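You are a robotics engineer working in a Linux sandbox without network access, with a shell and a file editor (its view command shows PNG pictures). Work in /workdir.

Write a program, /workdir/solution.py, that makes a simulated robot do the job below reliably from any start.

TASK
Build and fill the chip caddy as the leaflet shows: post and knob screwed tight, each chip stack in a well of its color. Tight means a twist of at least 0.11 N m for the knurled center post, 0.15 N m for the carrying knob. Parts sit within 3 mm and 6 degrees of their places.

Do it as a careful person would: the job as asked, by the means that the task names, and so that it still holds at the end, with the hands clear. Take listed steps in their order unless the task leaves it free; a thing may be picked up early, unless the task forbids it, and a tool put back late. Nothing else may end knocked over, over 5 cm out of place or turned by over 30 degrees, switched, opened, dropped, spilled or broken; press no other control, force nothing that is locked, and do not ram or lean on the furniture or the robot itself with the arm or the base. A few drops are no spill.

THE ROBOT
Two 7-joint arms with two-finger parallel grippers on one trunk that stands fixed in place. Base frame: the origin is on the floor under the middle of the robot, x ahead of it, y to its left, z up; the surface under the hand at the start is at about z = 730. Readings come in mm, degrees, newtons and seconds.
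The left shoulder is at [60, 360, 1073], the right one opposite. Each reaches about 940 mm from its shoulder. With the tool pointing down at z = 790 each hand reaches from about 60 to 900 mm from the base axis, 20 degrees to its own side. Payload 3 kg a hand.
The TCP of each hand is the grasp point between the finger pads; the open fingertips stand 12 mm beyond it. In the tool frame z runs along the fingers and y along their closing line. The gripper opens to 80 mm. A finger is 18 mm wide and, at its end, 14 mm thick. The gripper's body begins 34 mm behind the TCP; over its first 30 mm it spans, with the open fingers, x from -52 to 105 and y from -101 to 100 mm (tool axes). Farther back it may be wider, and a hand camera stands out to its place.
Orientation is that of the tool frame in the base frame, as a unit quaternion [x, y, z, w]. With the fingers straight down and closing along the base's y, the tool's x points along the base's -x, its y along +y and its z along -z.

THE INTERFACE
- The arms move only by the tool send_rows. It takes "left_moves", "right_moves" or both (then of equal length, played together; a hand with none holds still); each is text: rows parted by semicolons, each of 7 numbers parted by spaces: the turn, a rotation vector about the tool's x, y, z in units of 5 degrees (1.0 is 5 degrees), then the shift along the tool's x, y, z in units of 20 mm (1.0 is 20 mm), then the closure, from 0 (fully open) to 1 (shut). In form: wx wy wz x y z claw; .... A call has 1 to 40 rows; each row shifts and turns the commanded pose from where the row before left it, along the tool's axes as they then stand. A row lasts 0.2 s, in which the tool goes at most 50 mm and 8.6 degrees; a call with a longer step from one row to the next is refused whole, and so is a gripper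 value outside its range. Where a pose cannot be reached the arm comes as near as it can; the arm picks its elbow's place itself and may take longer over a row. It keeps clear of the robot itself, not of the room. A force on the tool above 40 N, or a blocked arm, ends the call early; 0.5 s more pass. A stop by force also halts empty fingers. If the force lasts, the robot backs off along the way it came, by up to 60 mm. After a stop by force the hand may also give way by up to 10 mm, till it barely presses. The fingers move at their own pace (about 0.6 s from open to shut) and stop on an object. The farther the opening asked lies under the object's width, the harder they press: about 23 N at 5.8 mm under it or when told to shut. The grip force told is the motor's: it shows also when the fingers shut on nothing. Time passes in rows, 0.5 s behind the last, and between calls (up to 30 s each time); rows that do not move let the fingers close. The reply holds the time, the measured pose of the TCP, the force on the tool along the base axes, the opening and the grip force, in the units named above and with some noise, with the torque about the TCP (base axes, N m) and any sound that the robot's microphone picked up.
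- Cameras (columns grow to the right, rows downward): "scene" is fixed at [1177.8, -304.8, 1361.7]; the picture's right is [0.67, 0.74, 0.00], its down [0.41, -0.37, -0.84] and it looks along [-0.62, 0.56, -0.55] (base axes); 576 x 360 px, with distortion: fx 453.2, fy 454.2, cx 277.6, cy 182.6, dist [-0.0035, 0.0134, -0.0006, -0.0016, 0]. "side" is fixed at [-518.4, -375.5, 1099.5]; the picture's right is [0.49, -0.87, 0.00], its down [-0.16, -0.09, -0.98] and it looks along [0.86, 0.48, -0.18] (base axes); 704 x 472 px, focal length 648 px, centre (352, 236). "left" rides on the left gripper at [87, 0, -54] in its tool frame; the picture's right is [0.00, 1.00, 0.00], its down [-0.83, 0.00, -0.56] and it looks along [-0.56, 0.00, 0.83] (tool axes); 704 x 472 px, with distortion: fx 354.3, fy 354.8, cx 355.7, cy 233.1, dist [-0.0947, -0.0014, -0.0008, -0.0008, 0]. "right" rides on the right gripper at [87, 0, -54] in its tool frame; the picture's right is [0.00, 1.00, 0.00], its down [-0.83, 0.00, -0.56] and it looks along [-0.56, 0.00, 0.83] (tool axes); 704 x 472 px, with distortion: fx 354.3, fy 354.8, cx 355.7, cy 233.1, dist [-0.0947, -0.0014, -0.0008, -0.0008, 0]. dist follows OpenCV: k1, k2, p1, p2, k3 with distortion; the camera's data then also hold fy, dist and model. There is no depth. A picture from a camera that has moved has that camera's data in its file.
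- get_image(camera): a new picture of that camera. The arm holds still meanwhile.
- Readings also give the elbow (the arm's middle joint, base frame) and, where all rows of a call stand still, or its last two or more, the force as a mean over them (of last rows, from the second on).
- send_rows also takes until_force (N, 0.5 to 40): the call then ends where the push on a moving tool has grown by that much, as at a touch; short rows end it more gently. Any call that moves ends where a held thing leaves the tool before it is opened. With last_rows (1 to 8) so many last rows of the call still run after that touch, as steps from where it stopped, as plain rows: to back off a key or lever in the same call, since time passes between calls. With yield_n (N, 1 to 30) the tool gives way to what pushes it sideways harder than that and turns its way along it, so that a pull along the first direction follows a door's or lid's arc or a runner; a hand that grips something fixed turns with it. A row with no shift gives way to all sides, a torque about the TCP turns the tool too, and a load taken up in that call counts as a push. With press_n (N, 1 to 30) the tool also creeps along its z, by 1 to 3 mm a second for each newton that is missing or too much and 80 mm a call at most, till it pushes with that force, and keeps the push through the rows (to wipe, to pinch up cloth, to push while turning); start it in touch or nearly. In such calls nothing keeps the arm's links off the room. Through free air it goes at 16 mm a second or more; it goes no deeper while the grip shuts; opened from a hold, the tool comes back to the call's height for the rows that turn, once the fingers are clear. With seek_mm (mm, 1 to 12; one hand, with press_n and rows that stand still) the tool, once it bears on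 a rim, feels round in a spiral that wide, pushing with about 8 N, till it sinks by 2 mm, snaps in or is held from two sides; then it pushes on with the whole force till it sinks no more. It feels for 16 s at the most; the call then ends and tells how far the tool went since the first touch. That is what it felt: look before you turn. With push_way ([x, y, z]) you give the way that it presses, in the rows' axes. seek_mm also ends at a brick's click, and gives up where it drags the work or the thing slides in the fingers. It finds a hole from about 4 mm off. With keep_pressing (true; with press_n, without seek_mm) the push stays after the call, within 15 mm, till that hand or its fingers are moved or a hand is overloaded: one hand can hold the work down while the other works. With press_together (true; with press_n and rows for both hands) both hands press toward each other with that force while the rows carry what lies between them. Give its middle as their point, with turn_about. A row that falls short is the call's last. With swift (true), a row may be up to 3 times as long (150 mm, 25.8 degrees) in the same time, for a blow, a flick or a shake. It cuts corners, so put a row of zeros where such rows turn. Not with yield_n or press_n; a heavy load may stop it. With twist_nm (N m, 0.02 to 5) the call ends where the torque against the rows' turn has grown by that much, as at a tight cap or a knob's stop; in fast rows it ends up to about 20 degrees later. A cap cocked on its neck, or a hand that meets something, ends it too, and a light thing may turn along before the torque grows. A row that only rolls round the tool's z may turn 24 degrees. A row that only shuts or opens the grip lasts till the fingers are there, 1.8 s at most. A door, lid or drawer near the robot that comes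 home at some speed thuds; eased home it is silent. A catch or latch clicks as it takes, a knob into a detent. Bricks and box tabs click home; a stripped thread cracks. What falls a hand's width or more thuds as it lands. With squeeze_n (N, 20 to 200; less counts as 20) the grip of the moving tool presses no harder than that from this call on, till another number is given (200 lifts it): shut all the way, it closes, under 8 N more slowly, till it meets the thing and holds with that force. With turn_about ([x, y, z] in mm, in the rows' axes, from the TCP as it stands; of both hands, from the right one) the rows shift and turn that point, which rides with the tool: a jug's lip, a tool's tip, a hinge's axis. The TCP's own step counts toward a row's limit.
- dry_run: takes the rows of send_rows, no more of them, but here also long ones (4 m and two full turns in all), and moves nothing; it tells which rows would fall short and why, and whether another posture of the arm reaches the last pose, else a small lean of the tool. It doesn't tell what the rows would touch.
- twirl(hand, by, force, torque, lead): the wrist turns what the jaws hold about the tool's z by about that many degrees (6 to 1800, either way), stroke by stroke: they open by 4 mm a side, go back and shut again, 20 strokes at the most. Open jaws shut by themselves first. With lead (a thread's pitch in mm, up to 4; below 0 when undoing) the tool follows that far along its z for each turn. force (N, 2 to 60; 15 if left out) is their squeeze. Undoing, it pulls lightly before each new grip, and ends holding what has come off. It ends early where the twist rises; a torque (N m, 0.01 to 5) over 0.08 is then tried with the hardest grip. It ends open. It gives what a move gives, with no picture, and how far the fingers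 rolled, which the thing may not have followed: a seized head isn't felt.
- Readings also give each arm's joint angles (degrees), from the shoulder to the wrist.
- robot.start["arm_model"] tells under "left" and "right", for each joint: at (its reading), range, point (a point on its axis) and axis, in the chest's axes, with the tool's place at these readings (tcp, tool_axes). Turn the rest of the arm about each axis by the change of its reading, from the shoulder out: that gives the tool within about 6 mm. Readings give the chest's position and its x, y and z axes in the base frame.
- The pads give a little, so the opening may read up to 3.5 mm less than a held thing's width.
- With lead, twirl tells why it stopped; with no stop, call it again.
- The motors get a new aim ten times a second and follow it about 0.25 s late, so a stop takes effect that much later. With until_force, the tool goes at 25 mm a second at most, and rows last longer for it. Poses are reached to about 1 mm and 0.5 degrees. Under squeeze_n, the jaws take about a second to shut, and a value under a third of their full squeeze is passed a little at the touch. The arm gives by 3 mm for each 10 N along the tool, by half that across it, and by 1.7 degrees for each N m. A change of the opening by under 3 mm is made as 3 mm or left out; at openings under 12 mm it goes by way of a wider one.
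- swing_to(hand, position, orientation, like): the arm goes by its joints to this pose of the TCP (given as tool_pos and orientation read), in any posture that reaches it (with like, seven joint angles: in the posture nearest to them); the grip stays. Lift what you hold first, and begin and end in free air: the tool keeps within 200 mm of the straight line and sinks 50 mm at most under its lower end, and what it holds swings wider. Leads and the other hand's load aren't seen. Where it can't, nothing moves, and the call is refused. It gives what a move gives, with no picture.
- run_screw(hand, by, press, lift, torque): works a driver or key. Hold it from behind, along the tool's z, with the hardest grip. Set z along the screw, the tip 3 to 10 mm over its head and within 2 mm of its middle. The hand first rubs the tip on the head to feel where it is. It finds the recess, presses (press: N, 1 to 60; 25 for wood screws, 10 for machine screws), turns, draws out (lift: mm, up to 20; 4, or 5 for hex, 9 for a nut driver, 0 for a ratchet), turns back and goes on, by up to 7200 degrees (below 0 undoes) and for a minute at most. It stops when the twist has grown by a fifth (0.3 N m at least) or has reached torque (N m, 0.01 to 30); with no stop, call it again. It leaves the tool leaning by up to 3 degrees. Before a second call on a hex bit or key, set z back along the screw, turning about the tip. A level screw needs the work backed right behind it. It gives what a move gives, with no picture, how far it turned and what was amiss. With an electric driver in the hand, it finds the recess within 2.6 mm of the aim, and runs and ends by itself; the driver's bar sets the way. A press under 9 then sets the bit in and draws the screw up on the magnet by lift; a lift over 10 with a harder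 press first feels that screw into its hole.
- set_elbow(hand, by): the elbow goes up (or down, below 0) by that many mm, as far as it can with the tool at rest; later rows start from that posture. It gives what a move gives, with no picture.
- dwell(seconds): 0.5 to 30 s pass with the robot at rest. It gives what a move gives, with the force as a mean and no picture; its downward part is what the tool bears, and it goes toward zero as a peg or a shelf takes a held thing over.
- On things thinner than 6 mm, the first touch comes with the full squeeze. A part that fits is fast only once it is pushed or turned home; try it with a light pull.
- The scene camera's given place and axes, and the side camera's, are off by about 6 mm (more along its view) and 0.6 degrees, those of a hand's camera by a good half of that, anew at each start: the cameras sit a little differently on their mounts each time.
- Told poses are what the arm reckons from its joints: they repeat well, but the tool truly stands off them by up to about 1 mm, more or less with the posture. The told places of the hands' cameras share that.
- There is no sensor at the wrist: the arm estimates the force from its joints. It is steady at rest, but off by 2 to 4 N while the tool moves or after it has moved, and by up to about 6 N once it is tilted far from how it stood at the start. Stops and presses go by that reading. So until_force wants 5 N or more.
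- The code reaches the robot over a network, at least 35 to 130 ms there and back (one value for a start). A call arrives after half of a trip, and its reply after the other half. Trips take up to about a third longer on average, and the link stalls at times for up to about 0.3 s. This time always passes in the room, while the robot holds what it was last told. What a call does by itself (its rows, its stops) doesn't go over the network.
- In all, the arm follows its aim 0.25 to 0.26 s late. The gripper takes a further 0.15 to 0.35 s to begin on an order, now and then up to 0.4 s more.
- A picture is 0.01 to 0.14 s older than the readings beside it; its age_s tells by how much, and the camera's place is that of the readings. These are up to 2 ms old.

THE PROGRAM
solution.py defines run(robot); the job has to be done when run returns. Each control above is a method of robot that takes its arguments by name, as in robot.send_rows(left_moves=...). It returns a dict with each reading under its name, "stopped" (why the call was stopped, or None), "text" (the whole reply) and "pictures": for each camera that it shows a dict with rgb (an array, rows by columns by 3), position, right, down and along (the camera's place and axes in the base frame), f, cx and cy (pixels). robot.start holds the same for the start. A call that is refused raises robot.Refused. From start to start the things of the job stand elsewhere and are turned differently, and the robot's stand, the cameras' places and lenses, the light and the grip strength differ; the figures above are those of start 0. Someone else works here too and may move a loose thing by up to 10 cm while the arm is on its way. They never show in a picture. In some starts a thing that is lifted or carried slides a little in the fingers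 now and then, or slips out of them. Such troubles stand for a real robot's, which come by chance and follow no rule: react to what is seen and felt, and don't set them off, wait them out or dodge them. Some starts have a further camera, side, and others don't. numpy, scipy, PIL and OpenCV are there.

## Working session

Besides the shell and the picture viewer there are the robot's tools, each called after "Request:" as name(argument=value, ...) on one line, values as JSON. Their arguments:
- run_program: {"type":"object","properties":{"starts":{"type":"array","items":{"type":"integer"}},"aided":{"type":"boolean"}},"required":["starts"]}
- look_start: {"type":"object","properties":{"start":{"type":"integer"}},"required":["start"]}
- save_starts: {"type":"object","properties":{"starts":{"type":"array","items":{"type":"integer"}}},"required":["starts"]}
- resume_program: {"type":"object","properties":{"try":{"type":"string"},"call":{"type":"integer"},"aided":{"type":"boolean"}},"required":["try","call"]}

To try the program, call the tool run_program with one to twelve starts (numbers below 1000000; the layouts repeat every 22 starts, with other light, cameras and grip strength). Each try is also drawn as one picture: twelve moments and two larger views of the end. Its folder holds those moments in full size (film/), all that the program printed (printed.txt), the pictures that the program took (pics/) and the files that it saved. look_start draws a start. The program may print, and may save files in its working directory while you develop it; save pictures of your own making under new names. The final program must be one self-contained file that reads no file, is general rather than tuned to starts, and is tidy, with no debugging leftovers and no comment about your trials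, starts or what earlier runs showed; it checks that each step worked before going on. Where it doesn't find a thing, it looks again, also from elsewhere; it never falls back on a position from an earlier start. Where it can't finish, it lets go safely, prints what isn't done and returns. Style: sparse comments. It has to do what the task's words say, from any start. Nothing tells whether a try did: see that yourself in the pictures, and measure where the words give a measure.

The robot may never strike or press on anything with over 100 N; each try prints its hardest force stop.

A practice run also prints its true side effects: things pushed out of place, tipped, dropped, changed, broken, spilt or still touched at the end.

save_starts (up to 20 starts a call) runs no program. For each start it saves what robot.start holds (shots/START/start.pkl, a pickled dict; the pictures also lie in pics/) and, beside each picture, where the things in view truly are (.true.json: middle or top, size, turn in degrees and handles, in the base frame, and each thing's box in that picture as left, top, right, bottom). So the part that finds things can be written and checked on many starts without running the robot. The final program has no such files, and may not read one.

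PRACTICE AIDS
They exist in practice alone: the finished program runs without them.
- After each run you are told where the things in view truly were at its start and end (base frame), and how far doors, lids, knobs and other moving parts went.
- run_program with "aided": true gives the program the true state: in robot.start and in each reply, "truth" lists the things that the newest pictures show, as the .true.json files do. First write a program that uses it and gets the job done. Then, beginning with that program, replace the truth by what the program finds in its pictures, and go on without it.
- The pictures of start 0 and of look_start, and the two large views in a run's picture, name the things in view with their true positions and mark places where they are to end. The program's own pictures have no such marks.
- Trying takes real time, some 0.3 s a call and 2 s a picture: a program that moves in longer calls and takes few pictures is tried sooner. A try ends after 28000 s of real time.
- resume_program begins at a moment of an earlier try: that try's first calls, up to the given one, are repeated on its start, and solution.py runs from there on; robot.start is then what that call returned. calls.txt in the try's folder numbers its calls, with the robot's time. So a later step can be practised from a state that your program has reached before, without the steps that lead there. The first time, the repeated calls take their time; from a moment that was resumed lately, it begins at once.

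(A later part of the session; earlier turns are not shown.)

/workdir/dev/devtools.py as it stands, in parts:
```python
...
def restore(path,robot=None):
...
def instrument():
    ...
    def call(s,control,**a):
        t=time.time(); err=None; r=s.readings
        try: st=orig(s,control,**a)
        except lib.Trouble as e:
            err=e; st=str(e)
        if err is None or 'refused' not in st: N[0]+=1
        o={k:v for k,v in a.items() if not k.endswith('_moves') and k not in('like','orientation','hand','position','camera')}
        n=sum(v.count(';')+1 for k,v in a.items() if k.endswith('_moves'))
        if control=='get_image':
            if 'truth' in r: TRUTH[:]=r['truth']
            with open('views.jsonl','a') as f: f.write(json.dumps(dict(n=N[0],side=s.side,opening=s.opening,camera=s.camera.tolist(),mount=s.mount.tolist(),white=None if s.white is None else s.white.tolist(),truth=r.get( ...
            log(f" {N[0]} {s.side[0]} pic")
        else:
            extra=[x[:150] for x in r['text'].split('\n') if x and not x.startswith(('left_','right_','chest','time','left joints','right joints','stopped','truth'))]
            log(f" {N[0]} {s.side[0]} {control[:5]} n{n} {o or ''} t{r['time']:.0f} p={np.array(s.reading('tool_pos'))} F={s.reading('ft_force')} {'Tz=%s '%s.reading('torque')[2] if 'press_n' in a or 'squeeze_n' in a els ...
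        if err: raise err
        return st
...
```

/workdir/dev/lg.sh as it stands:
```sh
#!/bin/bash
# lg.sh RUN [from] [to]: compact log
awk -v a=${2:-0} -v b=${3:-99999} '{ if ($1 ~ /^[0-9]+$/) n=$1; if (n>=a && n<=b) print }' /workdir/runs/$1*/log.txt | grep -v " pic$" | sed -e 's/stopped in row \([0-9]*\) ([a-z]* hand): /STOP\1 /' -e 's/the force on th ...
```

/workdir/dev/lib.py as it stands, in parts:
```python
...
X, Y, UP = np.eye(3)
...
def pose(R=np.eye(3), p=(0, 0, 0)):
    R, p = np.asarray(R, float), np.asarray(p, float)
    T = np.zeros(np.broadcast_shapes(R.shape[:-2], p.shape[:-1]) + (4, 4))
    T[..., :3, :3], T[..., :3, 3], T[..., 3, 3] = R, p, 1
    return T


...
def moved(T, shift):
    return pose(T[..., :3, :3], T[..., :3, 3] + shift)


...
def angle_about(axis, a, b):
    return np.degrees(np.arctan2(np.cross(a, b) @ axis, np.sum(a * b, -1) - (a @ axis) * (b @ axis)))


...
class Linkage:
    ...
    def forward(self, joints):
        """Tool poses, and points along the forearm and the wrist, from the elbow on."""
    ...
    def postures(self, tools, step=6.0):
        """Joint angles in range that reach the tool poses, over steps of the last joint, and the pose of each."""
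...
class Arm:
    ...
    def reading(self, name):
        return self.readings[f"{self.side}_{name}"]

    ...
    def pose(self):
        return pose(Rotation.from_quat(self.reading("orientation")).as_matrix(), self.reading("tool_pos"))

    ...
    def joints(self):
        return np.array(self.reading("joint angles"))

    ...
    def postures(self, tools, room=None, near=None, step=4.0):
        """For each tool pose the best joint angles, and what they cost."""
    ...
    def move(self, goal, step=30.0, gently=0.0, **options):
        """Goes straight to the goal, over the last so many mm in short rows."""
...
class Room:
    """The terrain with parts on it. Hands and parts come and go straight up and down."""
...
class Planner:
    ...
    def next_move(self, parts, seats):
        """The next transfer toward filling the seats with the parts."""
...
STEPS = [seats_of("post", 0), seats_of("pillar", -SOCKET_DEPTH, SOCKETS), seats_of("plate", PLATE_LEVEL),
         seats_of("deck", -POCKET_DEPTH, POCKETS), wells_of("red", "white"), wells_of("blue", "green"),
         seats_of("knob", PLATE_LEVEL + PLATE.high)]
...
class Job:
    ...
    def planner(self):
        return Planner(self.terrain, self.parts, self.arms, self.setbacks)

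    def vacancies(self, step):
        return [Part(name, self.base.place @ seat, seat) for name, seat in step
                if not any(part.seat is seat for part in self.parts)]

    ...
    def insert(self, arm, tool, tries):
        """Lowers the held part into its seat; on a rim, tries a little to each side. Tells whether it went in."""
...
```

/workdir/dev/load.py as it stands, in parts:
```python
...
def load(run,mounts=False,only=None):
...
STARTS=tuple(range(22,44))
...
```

View /workdir/runs/032_start59/film.png

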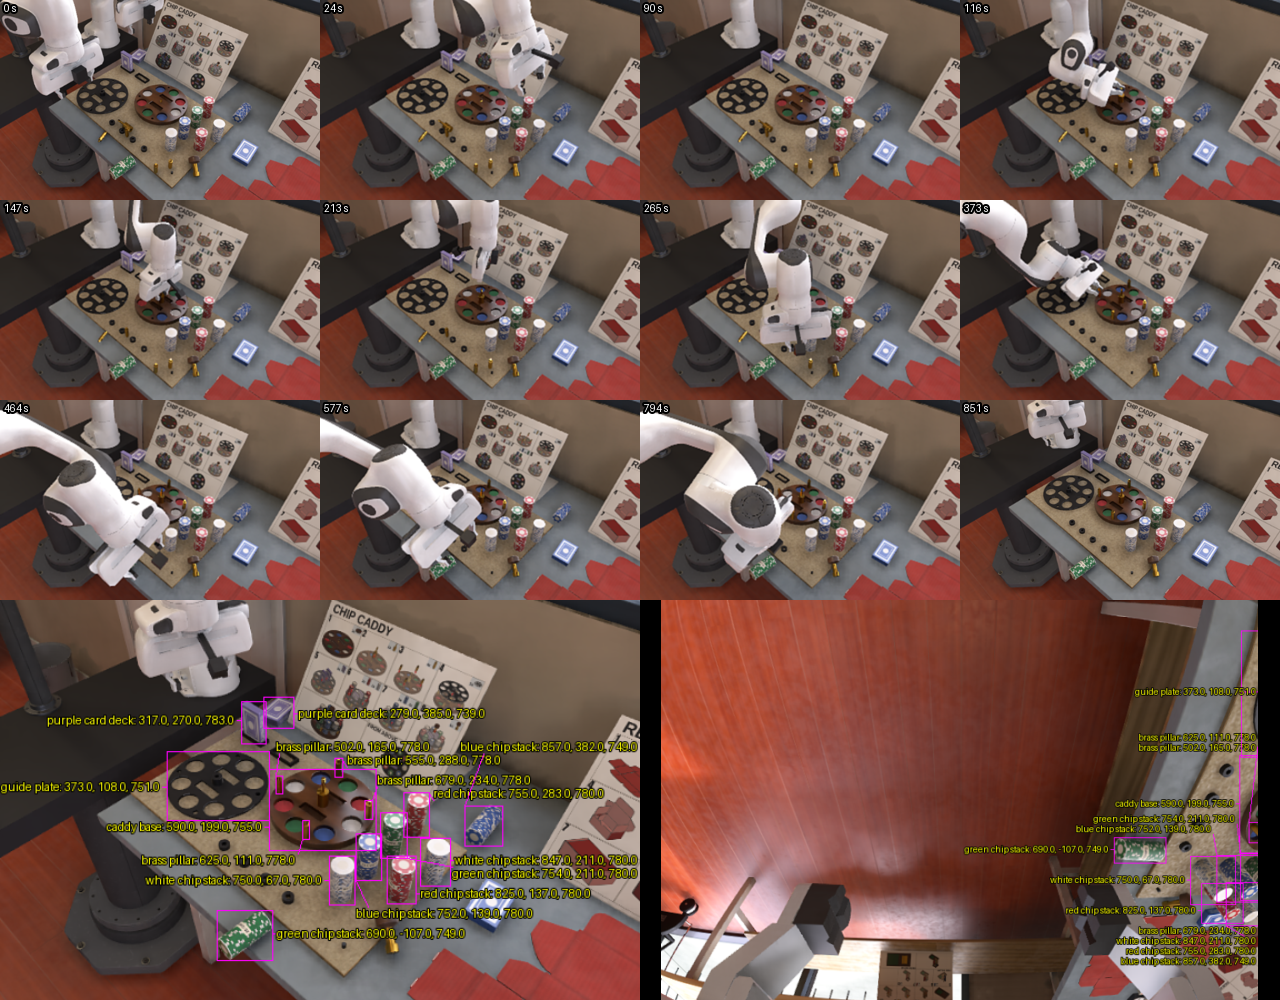

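```bash
cd /workdir; W=200 dev/lg.sh 032_start59 272 296; grep -n "" runs/032_start59/calls.txt | sed -n 278,290p | cut -c1-260
```

```text
 there plate False q0.03 col0.50 c=[369.3 76.2 751.6] tilt0.0 moved=[0. 0. 0.] 0.0deg err=
 seated plate False q0.12 col0.06 c=[591.2 200.6 808.9] tilt0.8 moved=[0.8 1.1 0.5] 0.8deg err=
SURVEY 272 missing [] seated 6
CHECKPOINT 272 clock 690
TAKE plate [374.1 104.3 751.6] tilt0 left cost2.0 lean0 h16 tilts 0/0 -> seat [590.4 199.5 808.3]
 273 r swing n0 t481 p=[ 380.1 -450.2 1100.1] F=[0.2, 0.5, -1.6] w=79.8/0.1 (12s)
 274 l swing n0 t484 p=[374. 103.8 855.4] F=[0.0, 0.3, 0.9] w=80.2/0.1 (3s)
 275 l n2 t485 p=[374. 104.1 829.9] F=[-1.1, -1.4, 2.1] w=80.2/0.0 (1s)
 there plate True q0.82 col0.68 c=[373.9 104.3 751.6] tilt0.0 moved=[-0.2 -0. 0.1] 0.1deg err=
 277 l n1 t486 p=[374.2 104.4 829.3] F=[-0.1, 0.2, 0.5] w=32.7/0.1 (1s)
 278 l n20 U t491 p=[374.2 104.7 758.4] F=[-0.8, -0.9, 0.0] w=32.7/0.1 (4s)
 279 l n1 t492 p=[374.2 104.6 758.5] F=[-0.2, 0.8, -0.1] w=23.2/21.5 (4s)
 280 l n4 t493 p=[373.6 104.7 793.5] F=[0.8, 0.4, -2.0] w=23.2/21.8 (3s)
 load plate True q0.88 col0.63 c=[373.6 103.9 786.4] tilt0.1 moved=[ 0.3 -0.5 -0.2] 0.1deg err=
 282 l n20 t499 p=[ 372.2 102. 1047.2] F=[2.5, -0.4, -1.6] w=22.8/21.8 STOP20 the arm was blocked (forearm on something ou ['the left forearm leant on something, up to 62 N', 'hardest press of base, t
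TROUBLE the left hand did not get where it was sent [('advance', 1869), ('put', 1776), ('travel', 1528), ('go', 659)]
 283 l swing n0 t501 p=[373.1 104.6 856.1] F=[0.5, -1.4, -1.6] w=22.8/21.9 ['the left forearm leant on something, up to 31 N', 'hardest press of base, trunk or arm so far: 60 N', 'stops so far: 1'] (3
 284 l n6 t503 p=[373.2 104.9 781.6] F=[-0.1, -0.3, -0.5] w=22.8/21.8 ['hardest press of base, trunk or arm so far: 60 N', 'stops so far: 1'] (3s)
 load plate True q0.79 col0.64 c=[373.5 104.2 774.9] tilt0.1 moved=[-0.6 0. 0.1] 0.1deg err=
 286 l n1 t504 p=[373.2 104.9 782.4] F=[0.2, -0.1, -0.9] w=22.8/21.3 ['hardest press of base, trunk or arm so far: 60 N', 'stops so far: 1'] (2s)
 287 l n22 U t508 p=[372.5 104.1 758.7] F=[-0.5, -0.6, 0.1] w=22.8/22.1 STOP19 touch (9s)
 touch 0.4
 288 l n1 t509 p=[373.4 105. 758.4] F=[-1.8, -0.3, 0.6] w=28.9/0.1 ['hardest press of base, trunk or arm so far: 60 N', 'stops so far: 1'] (2s)
 289 l n5 t511 p=[372.5 104.9 828. ] F=[-0.2, -0.2, -1.0] w=28.9/0.0 ['hardest press of base, trunk or arm so far: 60 N', 'stops so far: 1'] (1s)
 290 l n1 t512 p=[372.3 104.6 828.1] F=[-0.4, -0.2, -0.6] w=79.8/0.1 ['hardest press of base, trunk or arm so far: 60 N', 'stops so far: 1'] (1s)
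 there plate True q0.83 col0.68 c=[374. 104.4 751.6] tilt0.0 moved=[ 0.5 1.1 -0.3] 0.6deg err=
 292 l n6 t514 p=[372.4 104.4 919.2] F=[-0.7, -0.1, 0.2] w=79.8/0.1 ['hardest press of base, trunk or arm so far: 60 N', 'stops so far: 1'] (1s)
 293 l n6 t517 p=[ 369.4 101.5 1041.5] F=[0.1, -0.3, -1.4] w=79.8/0.0 STOP6 the arm was blocked; the commanded pose is no ['the left forearm leant on something, up to 70 N', 'hardest press of base, tr
 294 l n1 t518 p=[ 368.3 99.1 1060.4] F=[-0.5, 1.8, -0.6] w=79.8/0.1 ['the left forearm leant on something, up to 35 N', 'hardest press of base, trunk or arm so far: 68 N', 'stops so far: 2'] (1s)
 295 l swing n0 t519 p=[ 371.2 102.4 1057.2] F=[0.3, 1.1, 0.4] w=79.8/0.0 stopped (left hand): the arm was blocked (forearm on something outside); th ['the left forearm leant on something, up to 55 N'
 296 l n1 t520 p=[ 370.4 101.5 1061.1] F=[-1.0, 0.9, -1.9] w=79.8/0.2 ['hardest press of base, trunk or arm so far: 68 N', 'stops so far: 3'] (1s)
278:278 490.8 s send_rows
279:279 491.9 s send_rows
280:280 493.3 s send_rows
281:281 493.3 s get_image
282:282 498.9 s send_rows
283:283 501.1 s swing_to
284:284 502.8 s send_rows
285:285 502.8 s get_image
286:286 503.9 s send_rows
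287:287 508.2 s send_rows
288:288 509.4 s send_rows
289:289 510.9 s send_rows
290:290 512.5 s send_rows
```

```bash
cd /workdir; W=170 dev/lg.sh 032_start58 60 135
```

```text
 60 l n9 t113 p=[650.9 -56.8 910.6] F=[-1.5, 2.0, -0.1] w=7.2/38.2 (4s)
 61 l swing n0 t118 p=[582.2 203.2 880.6] F=[-1.5, 1.3, -0.2] w=7.2/38.1 (7s)
 62 l n2 t119 p=[582.8 203.4 855.4] F=[0.5, 4.0, -2.0] w=7.2/37.5 (2s)
 load post True q0.88 col0.70 c=[588.1 206. 831.8] tilt0.2 moved=[-0.2 0.2 0.3] 0.3deg err=
 caddy base True q0.83 col0.36 c=[587.1 204.9 756. ] tilt0.0 moved=[-0.4 -0.6 -0.3] 0.0deg err=
 64 l n1 t120 p=[583.2 196.7 854.8] F=[-1.2, 3.6, -1.4] w=7.2/37.6 (1s)
 65 l n30 U t124 p=[583.8 197.3 829.9] F=[-1.9, 3.9, 0.2] w=7.2/38.2 STOP19 touch (7s)
 66 l n14 U t126 p=[583.7 197.2 829.9] F=[-2.0, 4.2, 0.3] w=7.2/37.9 STOP3 touch (3s)
 touch 12.2
 67 l n1 t126 p=[583.8 197.3 832.6] F=[-1.3, 2.9, -2.7] w=7.2/38.3 (2s)
 68 l n1 t127 p=[580.7 202.7 833. ] F=[-0.6, 3.1, -3.4] w=7.2/38.4 (1s)
 69 l n17 U t130 p=[581.1 203.2 823. ] F=[-1.0, 2.8, 0.1] w=7.2/38.5 STOP8 touch (4s)
 touch 6.1
 LOWER True off=[-0.2 0.4 5.3] [12.2 6.1]
 70 l n1 t131 p=[581.1 203.2 823. ] F=[-1.0, 2.7, 0.5] w=13.3/0.0 (2s)
 71 l n5 t133 p=[581.3 203.3 892.7] F=[0.4, 2.6, 0.6] w=13.3/0.1 (2s)
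 72 l n1 t134 p=[581.3 203.3 892.6] F=[0.4, 2.5, 0.7] w=79.6/0.1 (1s)
 caddy base True q0.83 col0.52 c=[586.6 205.4 755.9] tilt0.0 moved=[-0.5 0.5 -0.1] 0.0deg err=
 seated post True q0.87 col0.92 c=[586.7 205.4 799.1] tilt0.4 moved=[0.1 0. 5.2] 0.4deg err=
CHECKPOINT 73 clock 229
 74 l n3 t136 p=[581.1 203. 950.9] F=[-1.3, 1.5, -0.2] w=79.6/0.0 (2s)
 75 l swing n0 t139 p=[587.1 205.4 910.8] F=[-0.9, 1.4, 1.7] w=79.6/0.1 (4s)
 76 l n2 t140 p=[585.8 205.4 875.7] F=[-0.4, 2.2, 0.7] w=79.6/0.1 (1s)
 there post True q0.74 col0.79 c=[587.4 205.6 799.4] tilt0.2 moved=[0.7 0.2 0.3] 0.5deg err=
 78 l n1 t142 p=[587.3 205.4 877.2] F=[-1.2, 1.5, -0.2] w=33.5/0.1 (1s)
 79 l n20 U t147 p=[587.5 205.1 805. ] F=[-0.5, 0.9, 0.9] w=33.5/0.1 (3s)
 80 l n6 U t148 p=[587.3 205.7 800.5] F=[0.2, 0.8, 1.1] w=33.5/0.0 STOP6 touch (2s)
 81 l n4 U t150 p=[587.8 205.8 800.6] F=[-0.2, 1.4, 1.9] w=33.5/0.0 STOP4 touch (2s)
 82 l n1 t151 p=[586.8 205.5 802.8] F=[-0.4, 0.6, 1.1] w=33.5/0.1 (1s)
 83 l n9 t153 p=[587.2 205.7 803.4] F=[-0.4, -1.1, 0.4] w=33.5/0.0 (2s)
 84 l n1 {'squeeze_n': 22} t155 p=[587.1 205.6 803.3] F=[0.0, -1.0, 0.9] Tz=0.06 w=23.0/21.7 (2s)
 85 l n16 {'press_n': 8, 'twist_nm': 0.15} t159 p=[587. 205.4 802.3] F=[-3.4, 1.8, 7.0] Tz=0.0 w=23.0/21.1 (8s)
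 86 l n1 {'squeeze_n': 200} t161 p=[587. 205.5 802.3] F=[-1.2, 1.7, 2.2] Tz=0.02 w=33.8/0.1 (2s)
 87 l n1 t162 p=[587.1 205.4 803.5] F=[-1.4, 1.8, 2.0] w=33.8/0.1 (1s)
 88 l n1 t162 p=[587.2 205.5 802.2] F=[-1.2, 1.6, 1.3] w=33.8/0.0 (1s)
 89 l n10 t165 p=[586.8 205.7 803. ] F=[-0.8, 0.9, 1.6] w=33.8/0.1 (2s)
 90 l n1 {'squeeze_n': 22} t167 p=[587.1 205.6 803. ] F=[-2.4, 2.4, 4.0] Tz=-0.03 w=23.4/21.6 (3s)
 91 l n16 {'press_n': 8, 'twist_nm': 0.15} t169 p=[587.1 205.7 802.6] F=[-1.8, 0.2, 0.9] Tz=0.07 w=23.4/22.4 STOP8 the torque grew by the amount asked; the comm (5s)
 92 l n10 {'press_n': 10} t172 p=[587.2 205.7 802.6] F=[-3.1, 2.3, 9.0] Tz=0.12 w=23.4/21.9 (5s)
 93 l n1 {'squeeze_n': 200} t173 p=[587.1 205.7 802.6] F=[-1.1, 1.4, 2.3] Tz=0.11 w=33.5/0.1 (3s)
 94 l n1 t174 p=[587.2 205.7 802.6] F=[-1.0, 1.4, 2.4] w=33.5/0.0 (1s)
 95 l n1 t175 p=[587.2 205.7 802.6] F=[-1.1, 1.4, 2.2] w=33.5/0.1 (1s)
 96 l n6 t177 p=[587.7 205.9 803. ] F=[-0.9, 0.8, 1.1] w=33.5/0.0 (1s)
 97 l n1 {'squeeze_n': 22} t178 p=[587.3 205.7 803. ] F=[-2.0, 1.0, 1.1] Tz=0.03 w=23.0/21.9 (2s)
 98 l n16 {'press_n': 8, 'twist_nm': 0.15} t183 p=[587.2 205.6 802.2] F=[-3.9, 1.8, 7.4] Tz=0.07 w=23.0/21.7 (9s)
 99 l n1 {'squeeze_n': 200} t184 p=[587.3 205.6 802.3] F=[-1.2, 0.7, 0.4] Tz=0.07 w=33.1/0.0 (2s)
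 100 l n1 t185 p=[587.3 205.6 802.3] F=[-1.3, 0.7, 0.4] w=33.1/0.1 (1s)
 101 l n1 t186 p=[587.3 205.6 802.3] F=[-1.3, 0.7, 0.4] w=33.1/0.0 (1s)
 102 l n10 t189 p=[587.8 206. 802.5] F=[0.1, 1.1, 1.6] w=33.1/0.1 (2s)
 103 l n1 {'squeeze_n': 22} t191 p=[587.6 205.8 802.4] F=[-0.3, 0.8, 0.8] Tz=0.03 w=23.4/22.2 (2s)
 104 l n16 {'press_n': 8, 'twist_nm': 0.15} t195 p=[587. 205.5 801.6] F=[-2.4, 2.3, 8.7] Tz=0.04 w=23.0/22.4 (15s)
 105 l n1 {'squeeze_n': 200} t197 p=[587. 205.5 801.6] F=[0.0, 1.5, 1.5] Tz=0.07 w=33.1/0.0 (4s)
 106 l n1 t198 p=[587. 205.5 801.6] F=[-0.1, 1.6, 1.6] w=33.1/0.1 (1s)
 107 l n1 t198 p=[587. 205.5 802.6] F=[0.1, 1.7, 1.5] w=33.1/0.0 (1s)
 108 l n10 t201 p=[587.2 205.7 802.1] F=[0.1, 0.3, 0.4] w=33.1/0.1 (2s)
 109 l n1 {'squeeze_n': 22} t203 p=[587.3 205.5 802.1] F=[-0.5, 0.7, 1.1] Tz=0.01 w=23.0/22.0 (3s)
 110 l n16 {'press_n': 8, 'twist_nm': 0.15} t208 p=[587.6 205.4 801.1] F=[-3.1, 0.4, 9.5] Tz=0.0 w=23.0/22.3 (17s)
 111 l n1 {'squeeze_n': 200} t210 p=[587.6 205.4 801.1] F=[-0.8, 0.1, 2.4] Tz=-0.01 w=33.1/0.1 (3s)
 112 l n1 t211 p=[587.6 205.4 801.1] F=[-0.8, 0.2, 2.4] w=33.1/0.1 (1s)
 113 l n1 t212 p=[587.4 205.6 802.3] F=[-0.4, 0.2, 2.2] w=33.1/0.0 (1s)
 114 l n10 t214 p=[587.5 206.3 802.5] F=[-1.0, 2.2, 0.3] w=33.1/0.0 (3s)
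 115 l n1 {'squeeze_n': 22} t216 p=[587.6 205.9 802.6] F=[-0.7, 1.9, 0.6] Tz=0.1 w=23.0/22.3 (2s)
 116 l n16 {'press_n': 8, 'twist_nm': 0.15} t218 p=[587.7 205.2 802. ] F=[0.9, 0.2, 2.5] Tz=0.16 w=23.0/21.1 STOP6 the torque grew by the amount asked; the comm (5s)
 117 l n10 {'press_n': 10} t220 p=[589.4 203.5 802.1] F=[-0.5, -2.2, 10.6] Tz=0.06 w=23.0/21.0 (6s)
 118 l n1 {'squeeze_n': 200} t222 p=[589.3 203.5 802.1] F=[-2.0, 0.4, 1.5] Tz=-0.06 w=33.8/0.1 (4s)
 119 l n1 t223 p=[587.5 205.6 800.5] F=[-0.8, 0.1, 1.9] w=33.8/0.1 (1s)
 120 l n1 t224 p=[590. 203.7 802.1] F=[-1.1, -0.2, 1.9] w=33.8/0.0 (1s)
 121 l n5 t226 p=[590. 203.4 802.6] F=[0.1, 0.6, 0.5] w=33.8/0.0 (1s)
 122 l n1 {'squeeze_n': 22} t227 p=[589.4 203.5 802.3] F=[-2.8, 3.2, 1.9] Tz=0.04 w=23.4/18.6 (2s)
 123 l n16 {'press_n': 8, 'twist_nm': 0.15} t228 p=[589. 203.2 802. ] F=[-3.0, 1.9, 2.8] Tz=0.09 w=22.7/20.6 STOP2 the torque grew by the amount asked; the comm (2s)
 124 l n10 {'press_n': 10} t231 p=[589.3 203.6 801.9] F=[-6.0, 1.9, 10.2] Tz=0.19 w=23.0/21.3 (5s)
 125 l n1 {'squeeze_n': 200} t233 p=[589.3 203.7 801.9] F=[-2.1, 1.1, 1.0] Tz=0.09 w=33.8/0.1 (3s)
 126 l n1 t234 p=[589.3 203.6 801.9] F=[-2.1, 1.0, 1.0] w=33.8/0.1 (1s)
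 127 l n1 t235 p=[589.3 203.6 801.9] F=[-2.1, 1.0, 1.0] w=33.8/0.1 (1s)
 128 l n3 t236 p=[589.2 203.2 802.2] F=[0.0, 1.5, 0.5] w=33.8/0.1 (1s)
 129 l n1 {'squeeze_n': 22} t238 p=[589.4 203. 802.2] F=[0.4, 1.6, 0.0] Tz=0.06 w=22.7/21.9 (3s)
 130 l n16 {'press_n': 8, 'twist_nm': 0.15} t239 p=[589.3 203.1 802.1] F=[-0.6, -0.2, -0.1] Tz=0.18 w=23.0/22.2 STOP2 the torque grew by the amount asked; the comm (2s)
 131 l n10 {'press_n': 10} t241 p=[589.3 203.3 801.9] F=[-2.8, 0.8, 7.9] Tz=0.15 w=22.7/21.5 (5s)
 132 l n1 {'squeeze_n': 200} t243 p=[589.2 203.4 801.9] F=[-0.4, 0.6, 1.4] Tz=0.06 w=33.8/0.0 (3s)
 133 l n1 t244 p=[589.3 203.3 802. ] F=[-0.3, 0.6, 1.3] w=33.8/0.0 (1s)
 134 l n1 t245 p=[589.3 203.3 802. ] F=[-0.3, 0.7, 1.3] w=33.8/0.0 (1s)
 135 l n2 t246 p=[589.4 203.5 802.2] F=[-0.4, 0.7, 1.9] w=33.8/0.0 (1s)
```

```bash
cd /workdir; W=170 dev/lg.sh 032_start58 136 300 | grep -E "press_n|squeeze_n': 200|seated|there|caddy|TROUBLE|swing" | awk 'NR<22 || NR>62' | cut -c1-150 | head -70; cat runs/032_start58/printed.txt
```

```text
 137 l n16 {'press_n': 8, 'twist_nm': 0.15} t249 p=[588.9 203.2 802. ] F=[-2.3, 1.8, 1.7] Tz=0.17 w=23.0/19.8 STOP2 the torque grew by the amount aske
 138 l n10 {'press_n': 10} t252 p=[589. 203.5 801.9] F=[-5.6, 1.8, 9.2] Tz=0.06 w=22.7/19.8 (6s)
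 139 l n1 {'squeeze_n': 200} t253 p=[589. 203.5 801.9] F=[-2.4, 0.7, 2.2] Tz=0.01 w=33.8/0.0 (3s)
 144 l n16 {'press_n': 8, 'twist_nm': 0.15} t258 p=[589.3 202.9 801.9] F=[-2.4, -2.5, 2.5] Tz=0.19 w=22.7/22.1 STOP2 the torque grew by the amount ask
 145 l n10 {'press_n': 10} t261 p=[589. 203.4 801.7] F=[-4.1, 0.9, 8.0] Tz=0.13 w=23.0/20.4 (5s)
 146 l n1 {'squeeze_n': 200} t263 p=[588.9 203.4 801.7] F=[-1.5, 0.4, 1.1] Tz=0.02 w=33.1/0.1 (4s)
 151 l n16 {'press_n': 8, 'twist_nm': 0.15} t268 p=[589.5 203.2 801.9] F=[-1.9, -0.4, 0.7] Tz=0.16 w=23.0/20.1 STOP2 the torque grew by the amount ask
 152 l n10 {'press_n': 10} t271 p=[589.1 203.4 801.8] F=[-3.9, 1.5, 10.9] Tz=0.04 w=22.7/19.2 (6s)
 153 l n1 {'squeeze_n': 200} t272 p=[589. 203.5 801.8] F=[-0.3, 0.9, 1.6] Tz=0.01 w=33.5/0.1 (3s)
 158 l n16 {'press_n': 8, 'twist_nm': 0.15} t278 p=[589.6 203. 801.9] F=[1.4, 3.3, 0.2] Tz=0.18 w=22.7/23.1 STOP2 the torque grew by the amount asked;
 159 l n10 {'press_n': 10} t280 p=[589.3 203.4 801.8] F=[-3.8, 1.8, 6.5] Tz=0.05 w=22.7/20.2 (6s)
 160 l n1 {'squeeze_n': 200} t282 p=[589.2 203.4 801.8] F=[-1.1, 0.4, -0.5] Tz=-0.04 w=33.5/0.0 (3s)
 165 l n16 {'press_n': 8, 'twist_nm': 0.15} t287 p=[589.8 203.4 803. ] F=[-0.7, 1.9, -0.1] Tz=0.12 w=22.7/22.5 STOP2 the torque grew by the amount ask
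 166 l n10 {'press_n': 10} t290 p=[589.6 203.7 801.8] F=[-6.8, 1.3, 9.5] Tz=0.12 w=23.0/22.3 (6s)
 167 l n1 {'squeeze_n': 200} t291 p=[589.6 203.7 801.8] F=[-1.5, 0.2, 1.7] Tz=0.04 w=33.8/0.1 (3s)
 172 l n16 {'press_n': 8, 'twist_nm': 0.15} t296 p=[589.3 203.4 802. ] F=[-4.3, -1.3, 3.1] Tz=0.23 w=22.7/23.0 STOP2 the torque grew by the amount ask
 173 l n10 {'press_n': 10} t299 p=[588.9 204.2 802. ] F=[-6.0, 3.0, 9.2] Tz=0.16 w=23.0/20.3 (5s)
 174 l n1 {'squeeze_n': 200} t301 p=[588.9 204.2 802. ] F=[-1.2, 0.1, 1.6] Tz=0.07 w=33.8/0.0 (3s)
 179 l n16 {'press_n': 8, 'twist_nm': 0.15} t306 p=[588.9 204.5 802.6] F=[-0.7, 2.9, 3.2] Tz=0.17 w=23.0/19.6 STOP2 the torque grew by the amount aske
 180 l n10 {'press_n': 10} t309 p=[588.7 204.5 801.9] F=[-3.3, 2.2, 9.6] Tz=0.1 w=22.7/19.0 (5s)
 181 l n1 {'squeeze_n': 200} t310 p=[588.6 204.5 801.9] F=[-0.6, 1.2, 2.2] Tz=0.02 w=33.8/0.1 (4s)
 276 l swing n0 t441 p=[631. 206.9 947.4] F=[-2.3, 1.0, 1.8] w=79.9/0.0 (3s)
 278 l swing n0 t444 p=[525.6 206.2 935.1] F=[-0.5, 1.9, 2.6] w=79.9/0.0 (2s)
 280 l swing n0 t446 p=[574.1 139.6 936.4] F=[-2.2, -0.4, 0.8] w=79.9/0.0 (2s)
 282 l swing n0 t449 p=[ 330.4 360.4 1289.5] F=[-0.5, 0.8, 2.0] w=79.9/0.0 (3s)
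 283 r swing n0 t453 p=[575.6 149.7 944.8] F=[1.2, -0.1, -0.6] w=79.9/0.0 (3s)
 285 r swing n0 t454 p=[524.1 160.9 935. ] F=[1.4, 0.0, 0.6] w=79.9/0.1 (1s)
 287 r swing n0 t457 p=[573.3 122.4 940.4] F=[0.6, -0.5, -0.4] w=79.9/0.1 (2s)
 289 r swing n0 t459 p=[ 588.3 -133.9 979.1] F=[1.2, 0.1, -0.3] w=79.9/0.0 (2s)
 291 r swing n0 t462 p=[ 748.3 -133.6 979.1] F=[0.2, -0.5, -0.9] w=79.9/0.1 (2s)
 293 r swing n0 t467 p=[ 831.7 -138.1 978.3] F=[-0.1, 0.6, -0.1] w=79.9/0.0 (5s)
 295 r swing n0 t469 p=[831.9 -29.2 978.1] F=[0.0, 1.3, -0.3] w=79.9/0.0 (2s)
SURVEY 296 missing [] seated 2
 297 r swing n0 t485 p=[ 379.8 -450.1 1100. ] F=[0.5, 0.4, -0.3] w=79.9/0.1 (11s)
 298 l swing n0 t487 p=[589.8 206.9 872.6] F=[0.5, 0.3, 0.8] w=79.9/0.1 (3s)
 there post True q0.82 col0.67 c=[589.6 206.2 795.7] tilt0.1 moved=[ 0.1 -0.2 -0.3] 0.2deg err=
Setback: the post did not get tight.
The post is tight at 0.26 N m.
Setback: there is no clear way for the right hand.
The knob is tight at 0.29 N m.
```

```bash
cd /workdir; cat > /tmp/a.py <<'E'
import sys; sys.path.insert(0,'/workdir/dev')
import devtools as D, lib, pickle
from lib import *
job=D.restore('/workdir/runs/032_start59/ck272.pkl')
arm=job.left
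t=job.planner.next_move([p for p in job.parts if p.name=='plate'],job.vacancies(STEPS[2]))
print(t.pick_joints,t.put_joints)
print(arm.linkage.low,arm.linkage.high, arm.linkage.shoulder)
room=Room(job.terrain,[p for p in job.parts if p is not t.part])
j=t.pick_joints
for z in (793,855,880,910,950,1000,1060):
    T=moved(t.pick,(z-t.pick[2,3])*UP)
    (j,),(c,)=arm.postures(T[None],room,j,2)
    print(z,j,round(c,1),arm.linkage.forward(j[None])[1][0,[0,4]].ravel())
ter=job.terrain
print('far side',ter.ys[np.argmax(ter.fixed[300]>1100)])
E
python3 /tmp/a.py; grep -h "forearm" runs/0*/log.txt | cut -c1-60 | wc -l; grep -l "leant" runs/0*/log.txt
```

```text
[-15.6  31.9  42.  146.  -67.2  22.6  11. ] [ 16.3  25.7   0.5 126.   -0.5  28.3 -59. ]
[-164.  -99. -164.    6. -164.  -33. -209.] [164.  99. 164. 174. 164. 179. 119.] [  60.  360. 1073.]
793 [-24.3  27.4  52.2 148.9 -59.3  25.    5. ] 1.2 [ 260.6  379.  1330.1  360.9  191.3 1000.1]
855 [-47.1  20.3  78.6 152.7 -42.6  30.1  -7. ] 3.2 [ 204.4  396.3 1363.8  343.2  186.7 1062.1]
880 [-58.6  23.2  91.  152.7 -42.6  35.6  -7. ] 2.3 [ 194.7  422.2 1364.   343.2  186.7 1087.1]
910 [-66.5  29.9 100.3 151.9 -45.2  43.7  -5. ] 2.4 [ 192.3  460.3 1354.3  346.1  187.7 1117.1]
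950 [-72.6  35.6 109.2 150.5 -44.1  52.2  -5. ] 2.5 [ 183.   491.1 1345.7  346.1  187.7 1157. ]
1000 [-78.1  38.9 118.6 147.9 -39.5  60.   -7. ] 2.3 [ 165.5  509.1 1343.8  343.2  186.7 1207. ]
1060 [-81.8  41.4 127.  143.2 -34.5  68.7  -9. ] 2.3 [ 149.9  520.5 1342.9  340.3  185.5 1267. ]
far side 498.0
31
runs/017_start22/log.txt
runs/032_start59/log.txt
```

```bash
cd /workdir; ls runs/032_start59/pics | head -5; python3 - <<'E'
import cv2,numpy as np,glob
fs=sorted(glob.glob('/workdir/shots/15/pics/*.png')); print(fs)
a=cv2.imread('/workdir/start0/pics/000_side.png'); b=cv2.imread('/workdir/shots/15/pics/000_scene.png'); b=cv2.resize(b,None,fx=472/360,fy=472/360)
cv2.imwrite('/workdir/v/m.png',np.hstack([a,b]))
E
W=200 dev/lg.sh 032_start58 425 445; grep -n "leant" runs/017_start22/log.txt | cut -c1-330 | head -3
```

```text
000_left.json
000_left.png
000_right.json
000_right.png
000_scene.json
['/workdir/shots/15/pics/000_left.png', '/workdir/shots/15/pics/000_right.png', '/workdir/shots/15/pics/000_scene.png', '/workdir/shots/15/pics/000_side.png']
 425 l n4 t726 p=[371.3 77.3 793. ] F=[-1.0, 0.2, 0.0] w=23.0/38.3 (2s)
 load plate True q0.71 col0.72 c=[370.6 77. 786.1] tilt0.1 moved=[ 0. -0.8 -0.1] 0.1deg err=
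 427 l n20 t731 p=[ 369.9 76.7 1061.8] F=[-1.8, 0.0, -0.1] w=23.0/37.9 (6s)
 428 l swing n0 t733 p=[ 600.7 187. 1131.7] F=[-1.7, 0.1, -2.3] w=23.0/37.9 (3s)
 429 l swing n0 t738 p=[ 588.8 206.2 1060.8] F=[0.6, 1.4, -1.2] w=23.0/37.6 (6s)
 430 l n14 t741 p=[588.7 206.5 873. ] F=[-0.9, 1.6, 0.9] w=23.0/38.3 (4s)
 load plate True q0.76 col0.59 c=[589.4 208.2 865.9] tilt0.4 moved=[ 0.2 0.6 -0.1] 0.2deg err=
 caddy base True q0.80 col0.40 c=[588.9 206.5 756. ] tilt0.0 moved=[-0.1 0.1 -0.2] 0.0deg err=
 432 l n1 t742 p=[588. 205.5 871.3] F=[-0.7, 1.5, 1.1] w=23.0/37.4 (1s)
 433 l n40 U t751 p=[588.5 205.3 815.4] F=[-1.5, -0.4, 2.4] w=23.0/37.9 STOP38 touch (11s)
 touch 0.0
 LOWER True off=[0. 0.2 0. ] [0.]
 434 l n1 t752 p=[588.5 205.3 815.4] F=[-1.8, -0.4, 2.5] w=28.8/0.1 (3s)
 435 l n5 t754 p=[588.5 205.8 885.6] F=[-1.2, 0.8, 1.5] w=28.8/0.1 (2s)
 436 l n1 t755 p=[588.6 205.9 885.7] F=[-1.3, 0.9, 1.7] w=79.9/0.0 (1s)
 caddy plate True q0.71 col0.62 c=[589. 206.3 808.5] tilt0.1 moved=[ 0.1 -0.4 0.2] 0.0deg err=
 seated plate True q0.70 col0.62 c=[589.1 206.2 808.5] tilt0.1 moved=[0.1 0.1 0. ] 0.2deg err=
CHECKPOINT 437 clock 1094
TAKE deck [313.6 270.5 784.3] tilt0 right cost4.3 lean0 h80 tilts 0/0 -> seat [591. 176.5 795.8]
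 438 l swing n0 t759 p=[ 329.4 360.4 1289.7] F=[0.0, 0.2, 1.5] w=79.9/0.0 (3s)
 438 r swing n0 t759 p=[ 380. -450. 1100.] F=[0.6, 0.6, -0.4] w=79.9/0.1 swing_to was refused: it found no way there; nothing moved (0s)
 438 r swing n0 t759 p=[ 380. -450. 1100.] F=[0.6, 0.6, -0.4] w=79.9/0.1 swing_to was refused: it found no way there; nothing moved (0s)
 439 r swing n0 t761 p=[ 522.5 -199.1 1137.1] F=[1.0, 0.5, 1.0] w=79.9/0.1 (2s)
 439 r swing n0 t761 p=[ 522.5 -199.1 1137.1] F=[1.0, 0.5, 1.0] w=79.9/0.1 swing_to was refused: it found no way there; nothing moved (0s)
 440 r swing n0 t763 p=[ 618.8 -81.6 1069.2] F=[0.3, -0.7, 0.4] w=79.9/0.0 (2s)
 440 r swing n0 t763 p=[ 618.8 -81.6 1069.2] F=[0.3, -0.7, 0.4] w=79.9/0.0 swing_to was refused: it found no way there; nothing moved (0s)
TROUBLE there is no clear way for the right hand [('advance', 1868), ('take', 1750), ('reach_for', 1727), ('travel', 1531)]
 441 r swing n0 t766 p=[ 380.1 -450.5 1099.3] F=[-0.3, -0.1, -0.5] w=79.9/0.0 (2s)
 442 l swing n0 t768 p=[ 358.3 317.5 1055.3] F=[-0.6, 0.6, 2.1] w=79.9/0.1 (2s)
 444 l swing n0 t769 p=[ 358.4 188. 1055.2] F=[1.0, 0.6, 1.9] w=79.9/0.0 (2s)
17: 90 l send_ n1  t153 p=[586.8 239.9 800.5] F=[2.2, 1.8, 0.4] w=32.9/0.0 stopped in row 1 (left hand): the arm was blocked (hand on something outsid ['the left forearm leant on something, up to 58 N', 'hardest press of base, trunk or arm so far: 56 N', 'stops so far: 1'] (3s)
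18: 91 l send_ n1  t154 p=[585.5 225.  807.5] F=[-0.8, 1.0, 1.2] w=32.9/0.0 stopped in row 1 (left hand): the arm was blocked (forearm on something out ['left hand out of reach, approached as far as the arm can: row 1 (row 1: joint 7 at its end (1 is at the shoulder); short by 0.0 mm and 16.0 degrees)', 'the left forearm leant o
24: 94 l send_ n1  t157 p=[585.9 224.  808.2] F=[0.9, 1.4, -0.3] w=32.9/0.1 stopped in row 1 (left hand): the arm was blocked (forearm on something out ['the left forearm leant on something, up to 20 N', 'hardest press of base, trunk or arm so far: 56 N', 'stops so far: 3'] (1s)
```

View /workdir/v/m.png

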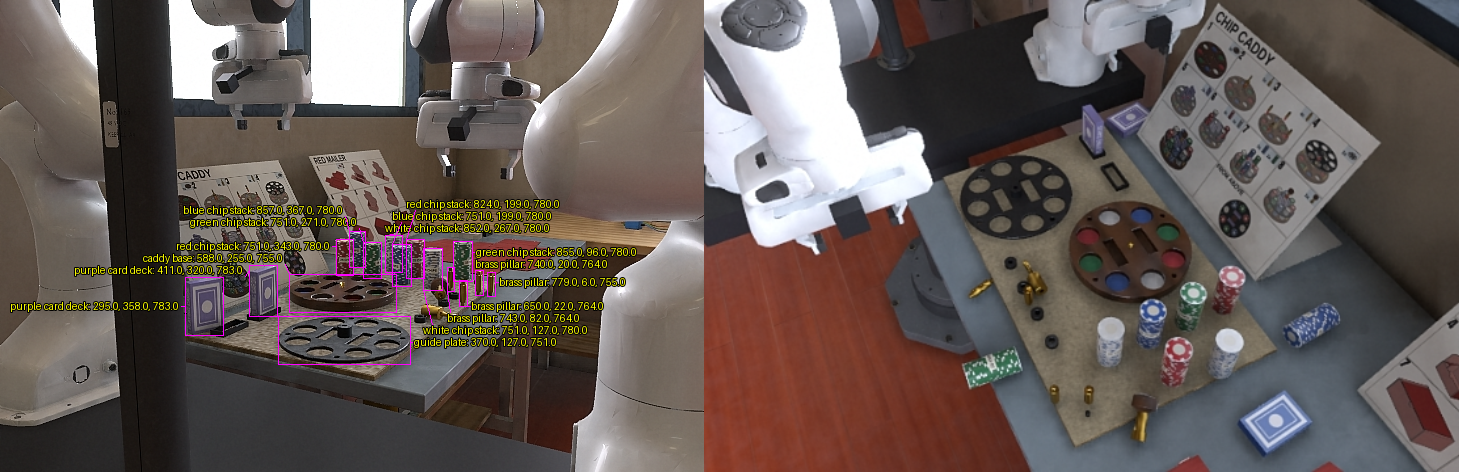

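```bash
cd /workdir; python3 - <<'E'
s=open('/workdir/dev/devtools.py').read()
s=s.replace("""p={np.array(s.reading('tool_pos'))} F=""","""p={np.array(s.reading('tool_pos'))} {'' if 'until_force' in a or 'press_n' in a or 'squeeze_n' in a or n==1 else 'e=%s q=%s '%(np.rint(s.reading('elbow')).astype(int),np.rint(s.joints).astype(int))}F=""")
open('/workdir/dev/devtools.py','w').write(s)
E
cat > solution.py <<'F'
import sys; sys.path.insert(0,'/workdir/dev')
import lib, devtools as D
from lib import *
def run(robot):
    job=D.restore('/workdir/runs/032_start59/ck272.pkl',robot); arm=job.left; arm.claw=1.0
    def show(): print(np.round(arm.pose[:3,3]),'q',np.round(arm.joints),'elbow',arm.reading('elbow'),'model',arm.linkage.forward(arm.joints[None])[1][0,0].round(),[l[:90] for l in arm.readings['text'].split('\n') if 'leant' in l or 'stopped' in l])
    show()
    for k in range(14):
        st=arm.move(moved(arm.pose,(28 if arm.pose[2,3]<980 else 8)*UP),14); show()
        if st or 'leant' in arm.readings['text']: break
F
```

```text
(no output)
```

Request:
resume_program(try="032_start59", call=281)

```text
start 59: the program ran to its end; ended at 506 s after 12 calls; force stops 0; side effects: cc plate is still touched; picture: runs/033_start59/film.png
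truly, at the start (base frame, mm): caddy base middle [590.0, 199.0, 755.0], turned -1.0 degrees; brass pillar middle [536.0, -65.0, 737.0], turned 16.0 degrees; brass pillar middle [604.0, -5.0, 764.0], turned -3.0 degrees; brass pillar middle [805.0, 2.0, 764.0], turned -102.0 degrees; brass pillar middle [781.0, -43.0, 764.0], turned -94.0 degrees; guide plate middle [369.0, 76.0, 751.0], turned -1.0 degrees; white chip stack middle [847.0, 211.0, 780.0], turned 7.0 degrees; red chip stack middle [755.0, 283.0, 780.0], turned 46.0 degrees; green chip stack middle [690.0, -107.0, 749.0], turned -6.0 degrees; blue chip stack middle [752.0, 139.0, 780.0], turned 140.0 degrees; white chip stack middle [750.0, 67.0, 780.0], turned -173.0 degrees; red chip stack middle [825.0, 137.0, 780.0], turned -126.0 degrees; green chip stack middle [753.0, 211.0, 780.0], turned -79.0 degrees; blue chip stack middle [857.0, 382.0, 749.0], turned 3.0 degrees; purple card deck middle [317.0, 270.0, 783.0], turned -1.0 degrees; purple card deck middle [279.0, 385.0, 739.0], turned -169.0 degrees
truly, at the end (base frame, mm): caddy base middle [590.0, 199.0, 755.0], turned -1.0 degrees; brass pillar middle [502.0, 165.0, 778.0], turned 179.0 degrees; brass pillar middle [625.0, 111.0, 778.0], turned -8.0 degrees; brass pillar middle [679.0, 234.0, 778.0], turned -155.0 degrees; brass pillar middle [555.0, 288.0, 778.0], turned 20.0 degrees; guide plate middle [374.0, 104.0, 1022.0], turned -2.0 degrees; white chip stack middle [847.0, 211.0, 780.0], turned 7.0 degrees; red chip stack middle [755.0, 283.0, 780.0], turned 46.0 degrees; green chip stack middle [690.0, -107.0, 749.0], turned -6.0 degrees; blue chip stack middle [752.0, 139.0, 780.0], turned 140.0 degrees; white chip stack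 middle [750.0, 67.0, 780.0], turned -173.0 degrees; red chip stack middle [825.0, 137.0, 780.0], turned -126.0 degrees; green chip stack middle [754.0, 211.0, 780.0], turned -79.0 degrees; blue chip stack middle [857.0, 382.0, 749.0], turned 3.0 degrees; purple card deck middle [317.0, 270.0, 783.0], turned -1.0 degrees; purple card deck middle [279.0, 385.0, 739.0], turned -169.0 degrees
[374. 105. 794.] q [-23.  26.  51. 149. -57.  24.   4.] elbow [256.0, 372.1, 1334.1] model [ 256.  373. 1334.] []
[374. 105. 822.] q [-32.  22.  61. 151. -49.  26.  -2.] elbow [229.9, 380.1, 1351.0] model [ 230.  380. 1351.] []
[374. 105. 850.] q [-44.  18.  75. 153. -40.  28.  -9.] elbow [201.0, 384.1, 1367.1] model [ 201.  384. 1367.] []
[374. 105. 879.] q [-59.  18.  92. 153. -36.  33. -11.] elbow [180.9, 401.0, 1374.1] model [ 181.  401. 1374.] []
[374. 105. 906.] q [-69.  23. 103. 153. -38.  39. -10.] elbow [173.0, 430.8, 1371.0] model [ 173.  431. 1371.] []
[375. 104. 935.] q [-74.  28. 110. 152. -38.  46.  -9.] elbow [168.1, 458.0, 1365.0] model [ 168.  458. 1365.] []
[374. 105. 962.] q [-78.  32. 115. 151. -38.  52.  -9.] elbow [162.1, 480.1, 1358.9] model [ 162.  480. 1359.] []
[374. 105. 990.] q [-80.  36. 119. 149. -38.  57.  -8.] elbow [157.9, 497.1, 1353.1] model [ 158.  497. 1353.] []
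[374. 105. 998.] q [-80.  37. 120. 148. -37.  58.  -8.] elbow [157.1, 501.0, 1351.0] model [ 157.  501. 1351.] []
[ 374.  105. 1007.] q [-81.  37. 122. 148. -36.  60.  -9.] elbow [153.1, 502.1, 1352.0] model [ 153.  502. 1352.] []
[ 374.  105. 1014.] q [-82.  38. 123. 147. -36.  61.  -9.] elbow [152.0, 505.9, 1350.1] model [ 152.  506. 1350.] []
[ 374.  105. 1022.] q [-82.  38. 124. 147. -36.  62.  -9.] elbow [151.1, 508.8, 1349.1] model [ 151.  508. 1349.] []
[ 374.  105. 1030.] q [-82.  39. 124. 146. -36.  64.  -9.] elbow [150.0, 511.0, 1348.1] model [ 150.  511. 1348.] ['the left forearm leant on something, up to 6 N']
```

```bash
cd /workdir; cat > /tmp/a.py <<'E'
import sys; sys.path.insert(0,'/workdir/dev')
from load import *
from lib import *
for s in STARTS:
    ter=pickle.load(open('/workdir/dev/ter%d.pkl'%s,'rb')); T=pickle.load(open('/workdir/dev/found%d.pkl'%s,'rb'))[0][1]
    f=ter.ys[np.argmax(ter.fixed[300]>1100)]; print(s,T[:2,3].round(),round(angle_about(UP,X,T[:3,0]),1),f,round(f-T[1,3]),end=' | ')
E
python3 /tmp/a.py
```

```text
22 [588. 254.] -0.1 552.0 298 | 23 [588. 205.] -0.0 512.0 307 | 24 [588. 156.] 0.0 460.0 304 | 25 [591. 200.] -0.7 506.0 306 | 26 [582. 197.] 0.5 494.0 297 | 27 [592. 303.] 0.5 622.0 319 | 28 [586. 204.] -0.2 502.0 298 | 29 [588. 205.] 0.0 506.0 301 | 30 [593. 256.] -0.2 546.0 290 | 31 [588. 255.] -0.0 556.0 301 | 32 [588. 204.] -0.1 510.0 306 | 33 [588. 204.] -0.1 456.0 252 | 34 [589. 205.] 0.0 468.0 263 | 35 [588. 204.] -0.1 470.0 266 | 36 [588. 204.] -0.1 482.0 278 | 37 [590. 199.] -1.3 516.0 317 | 38 [588. 304.] -0.1 584.0 280 | 39 [588. 255.] -0.0 570.0 315 | 40 [588. 155.] 0.0 458.0 303 | 41 [588. 205.] 0.0 504.0 299 | 42 [588. 305.] -0.1 560.0 255 | 43 [589. 205.] -0.0 492.0 287 | 
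```

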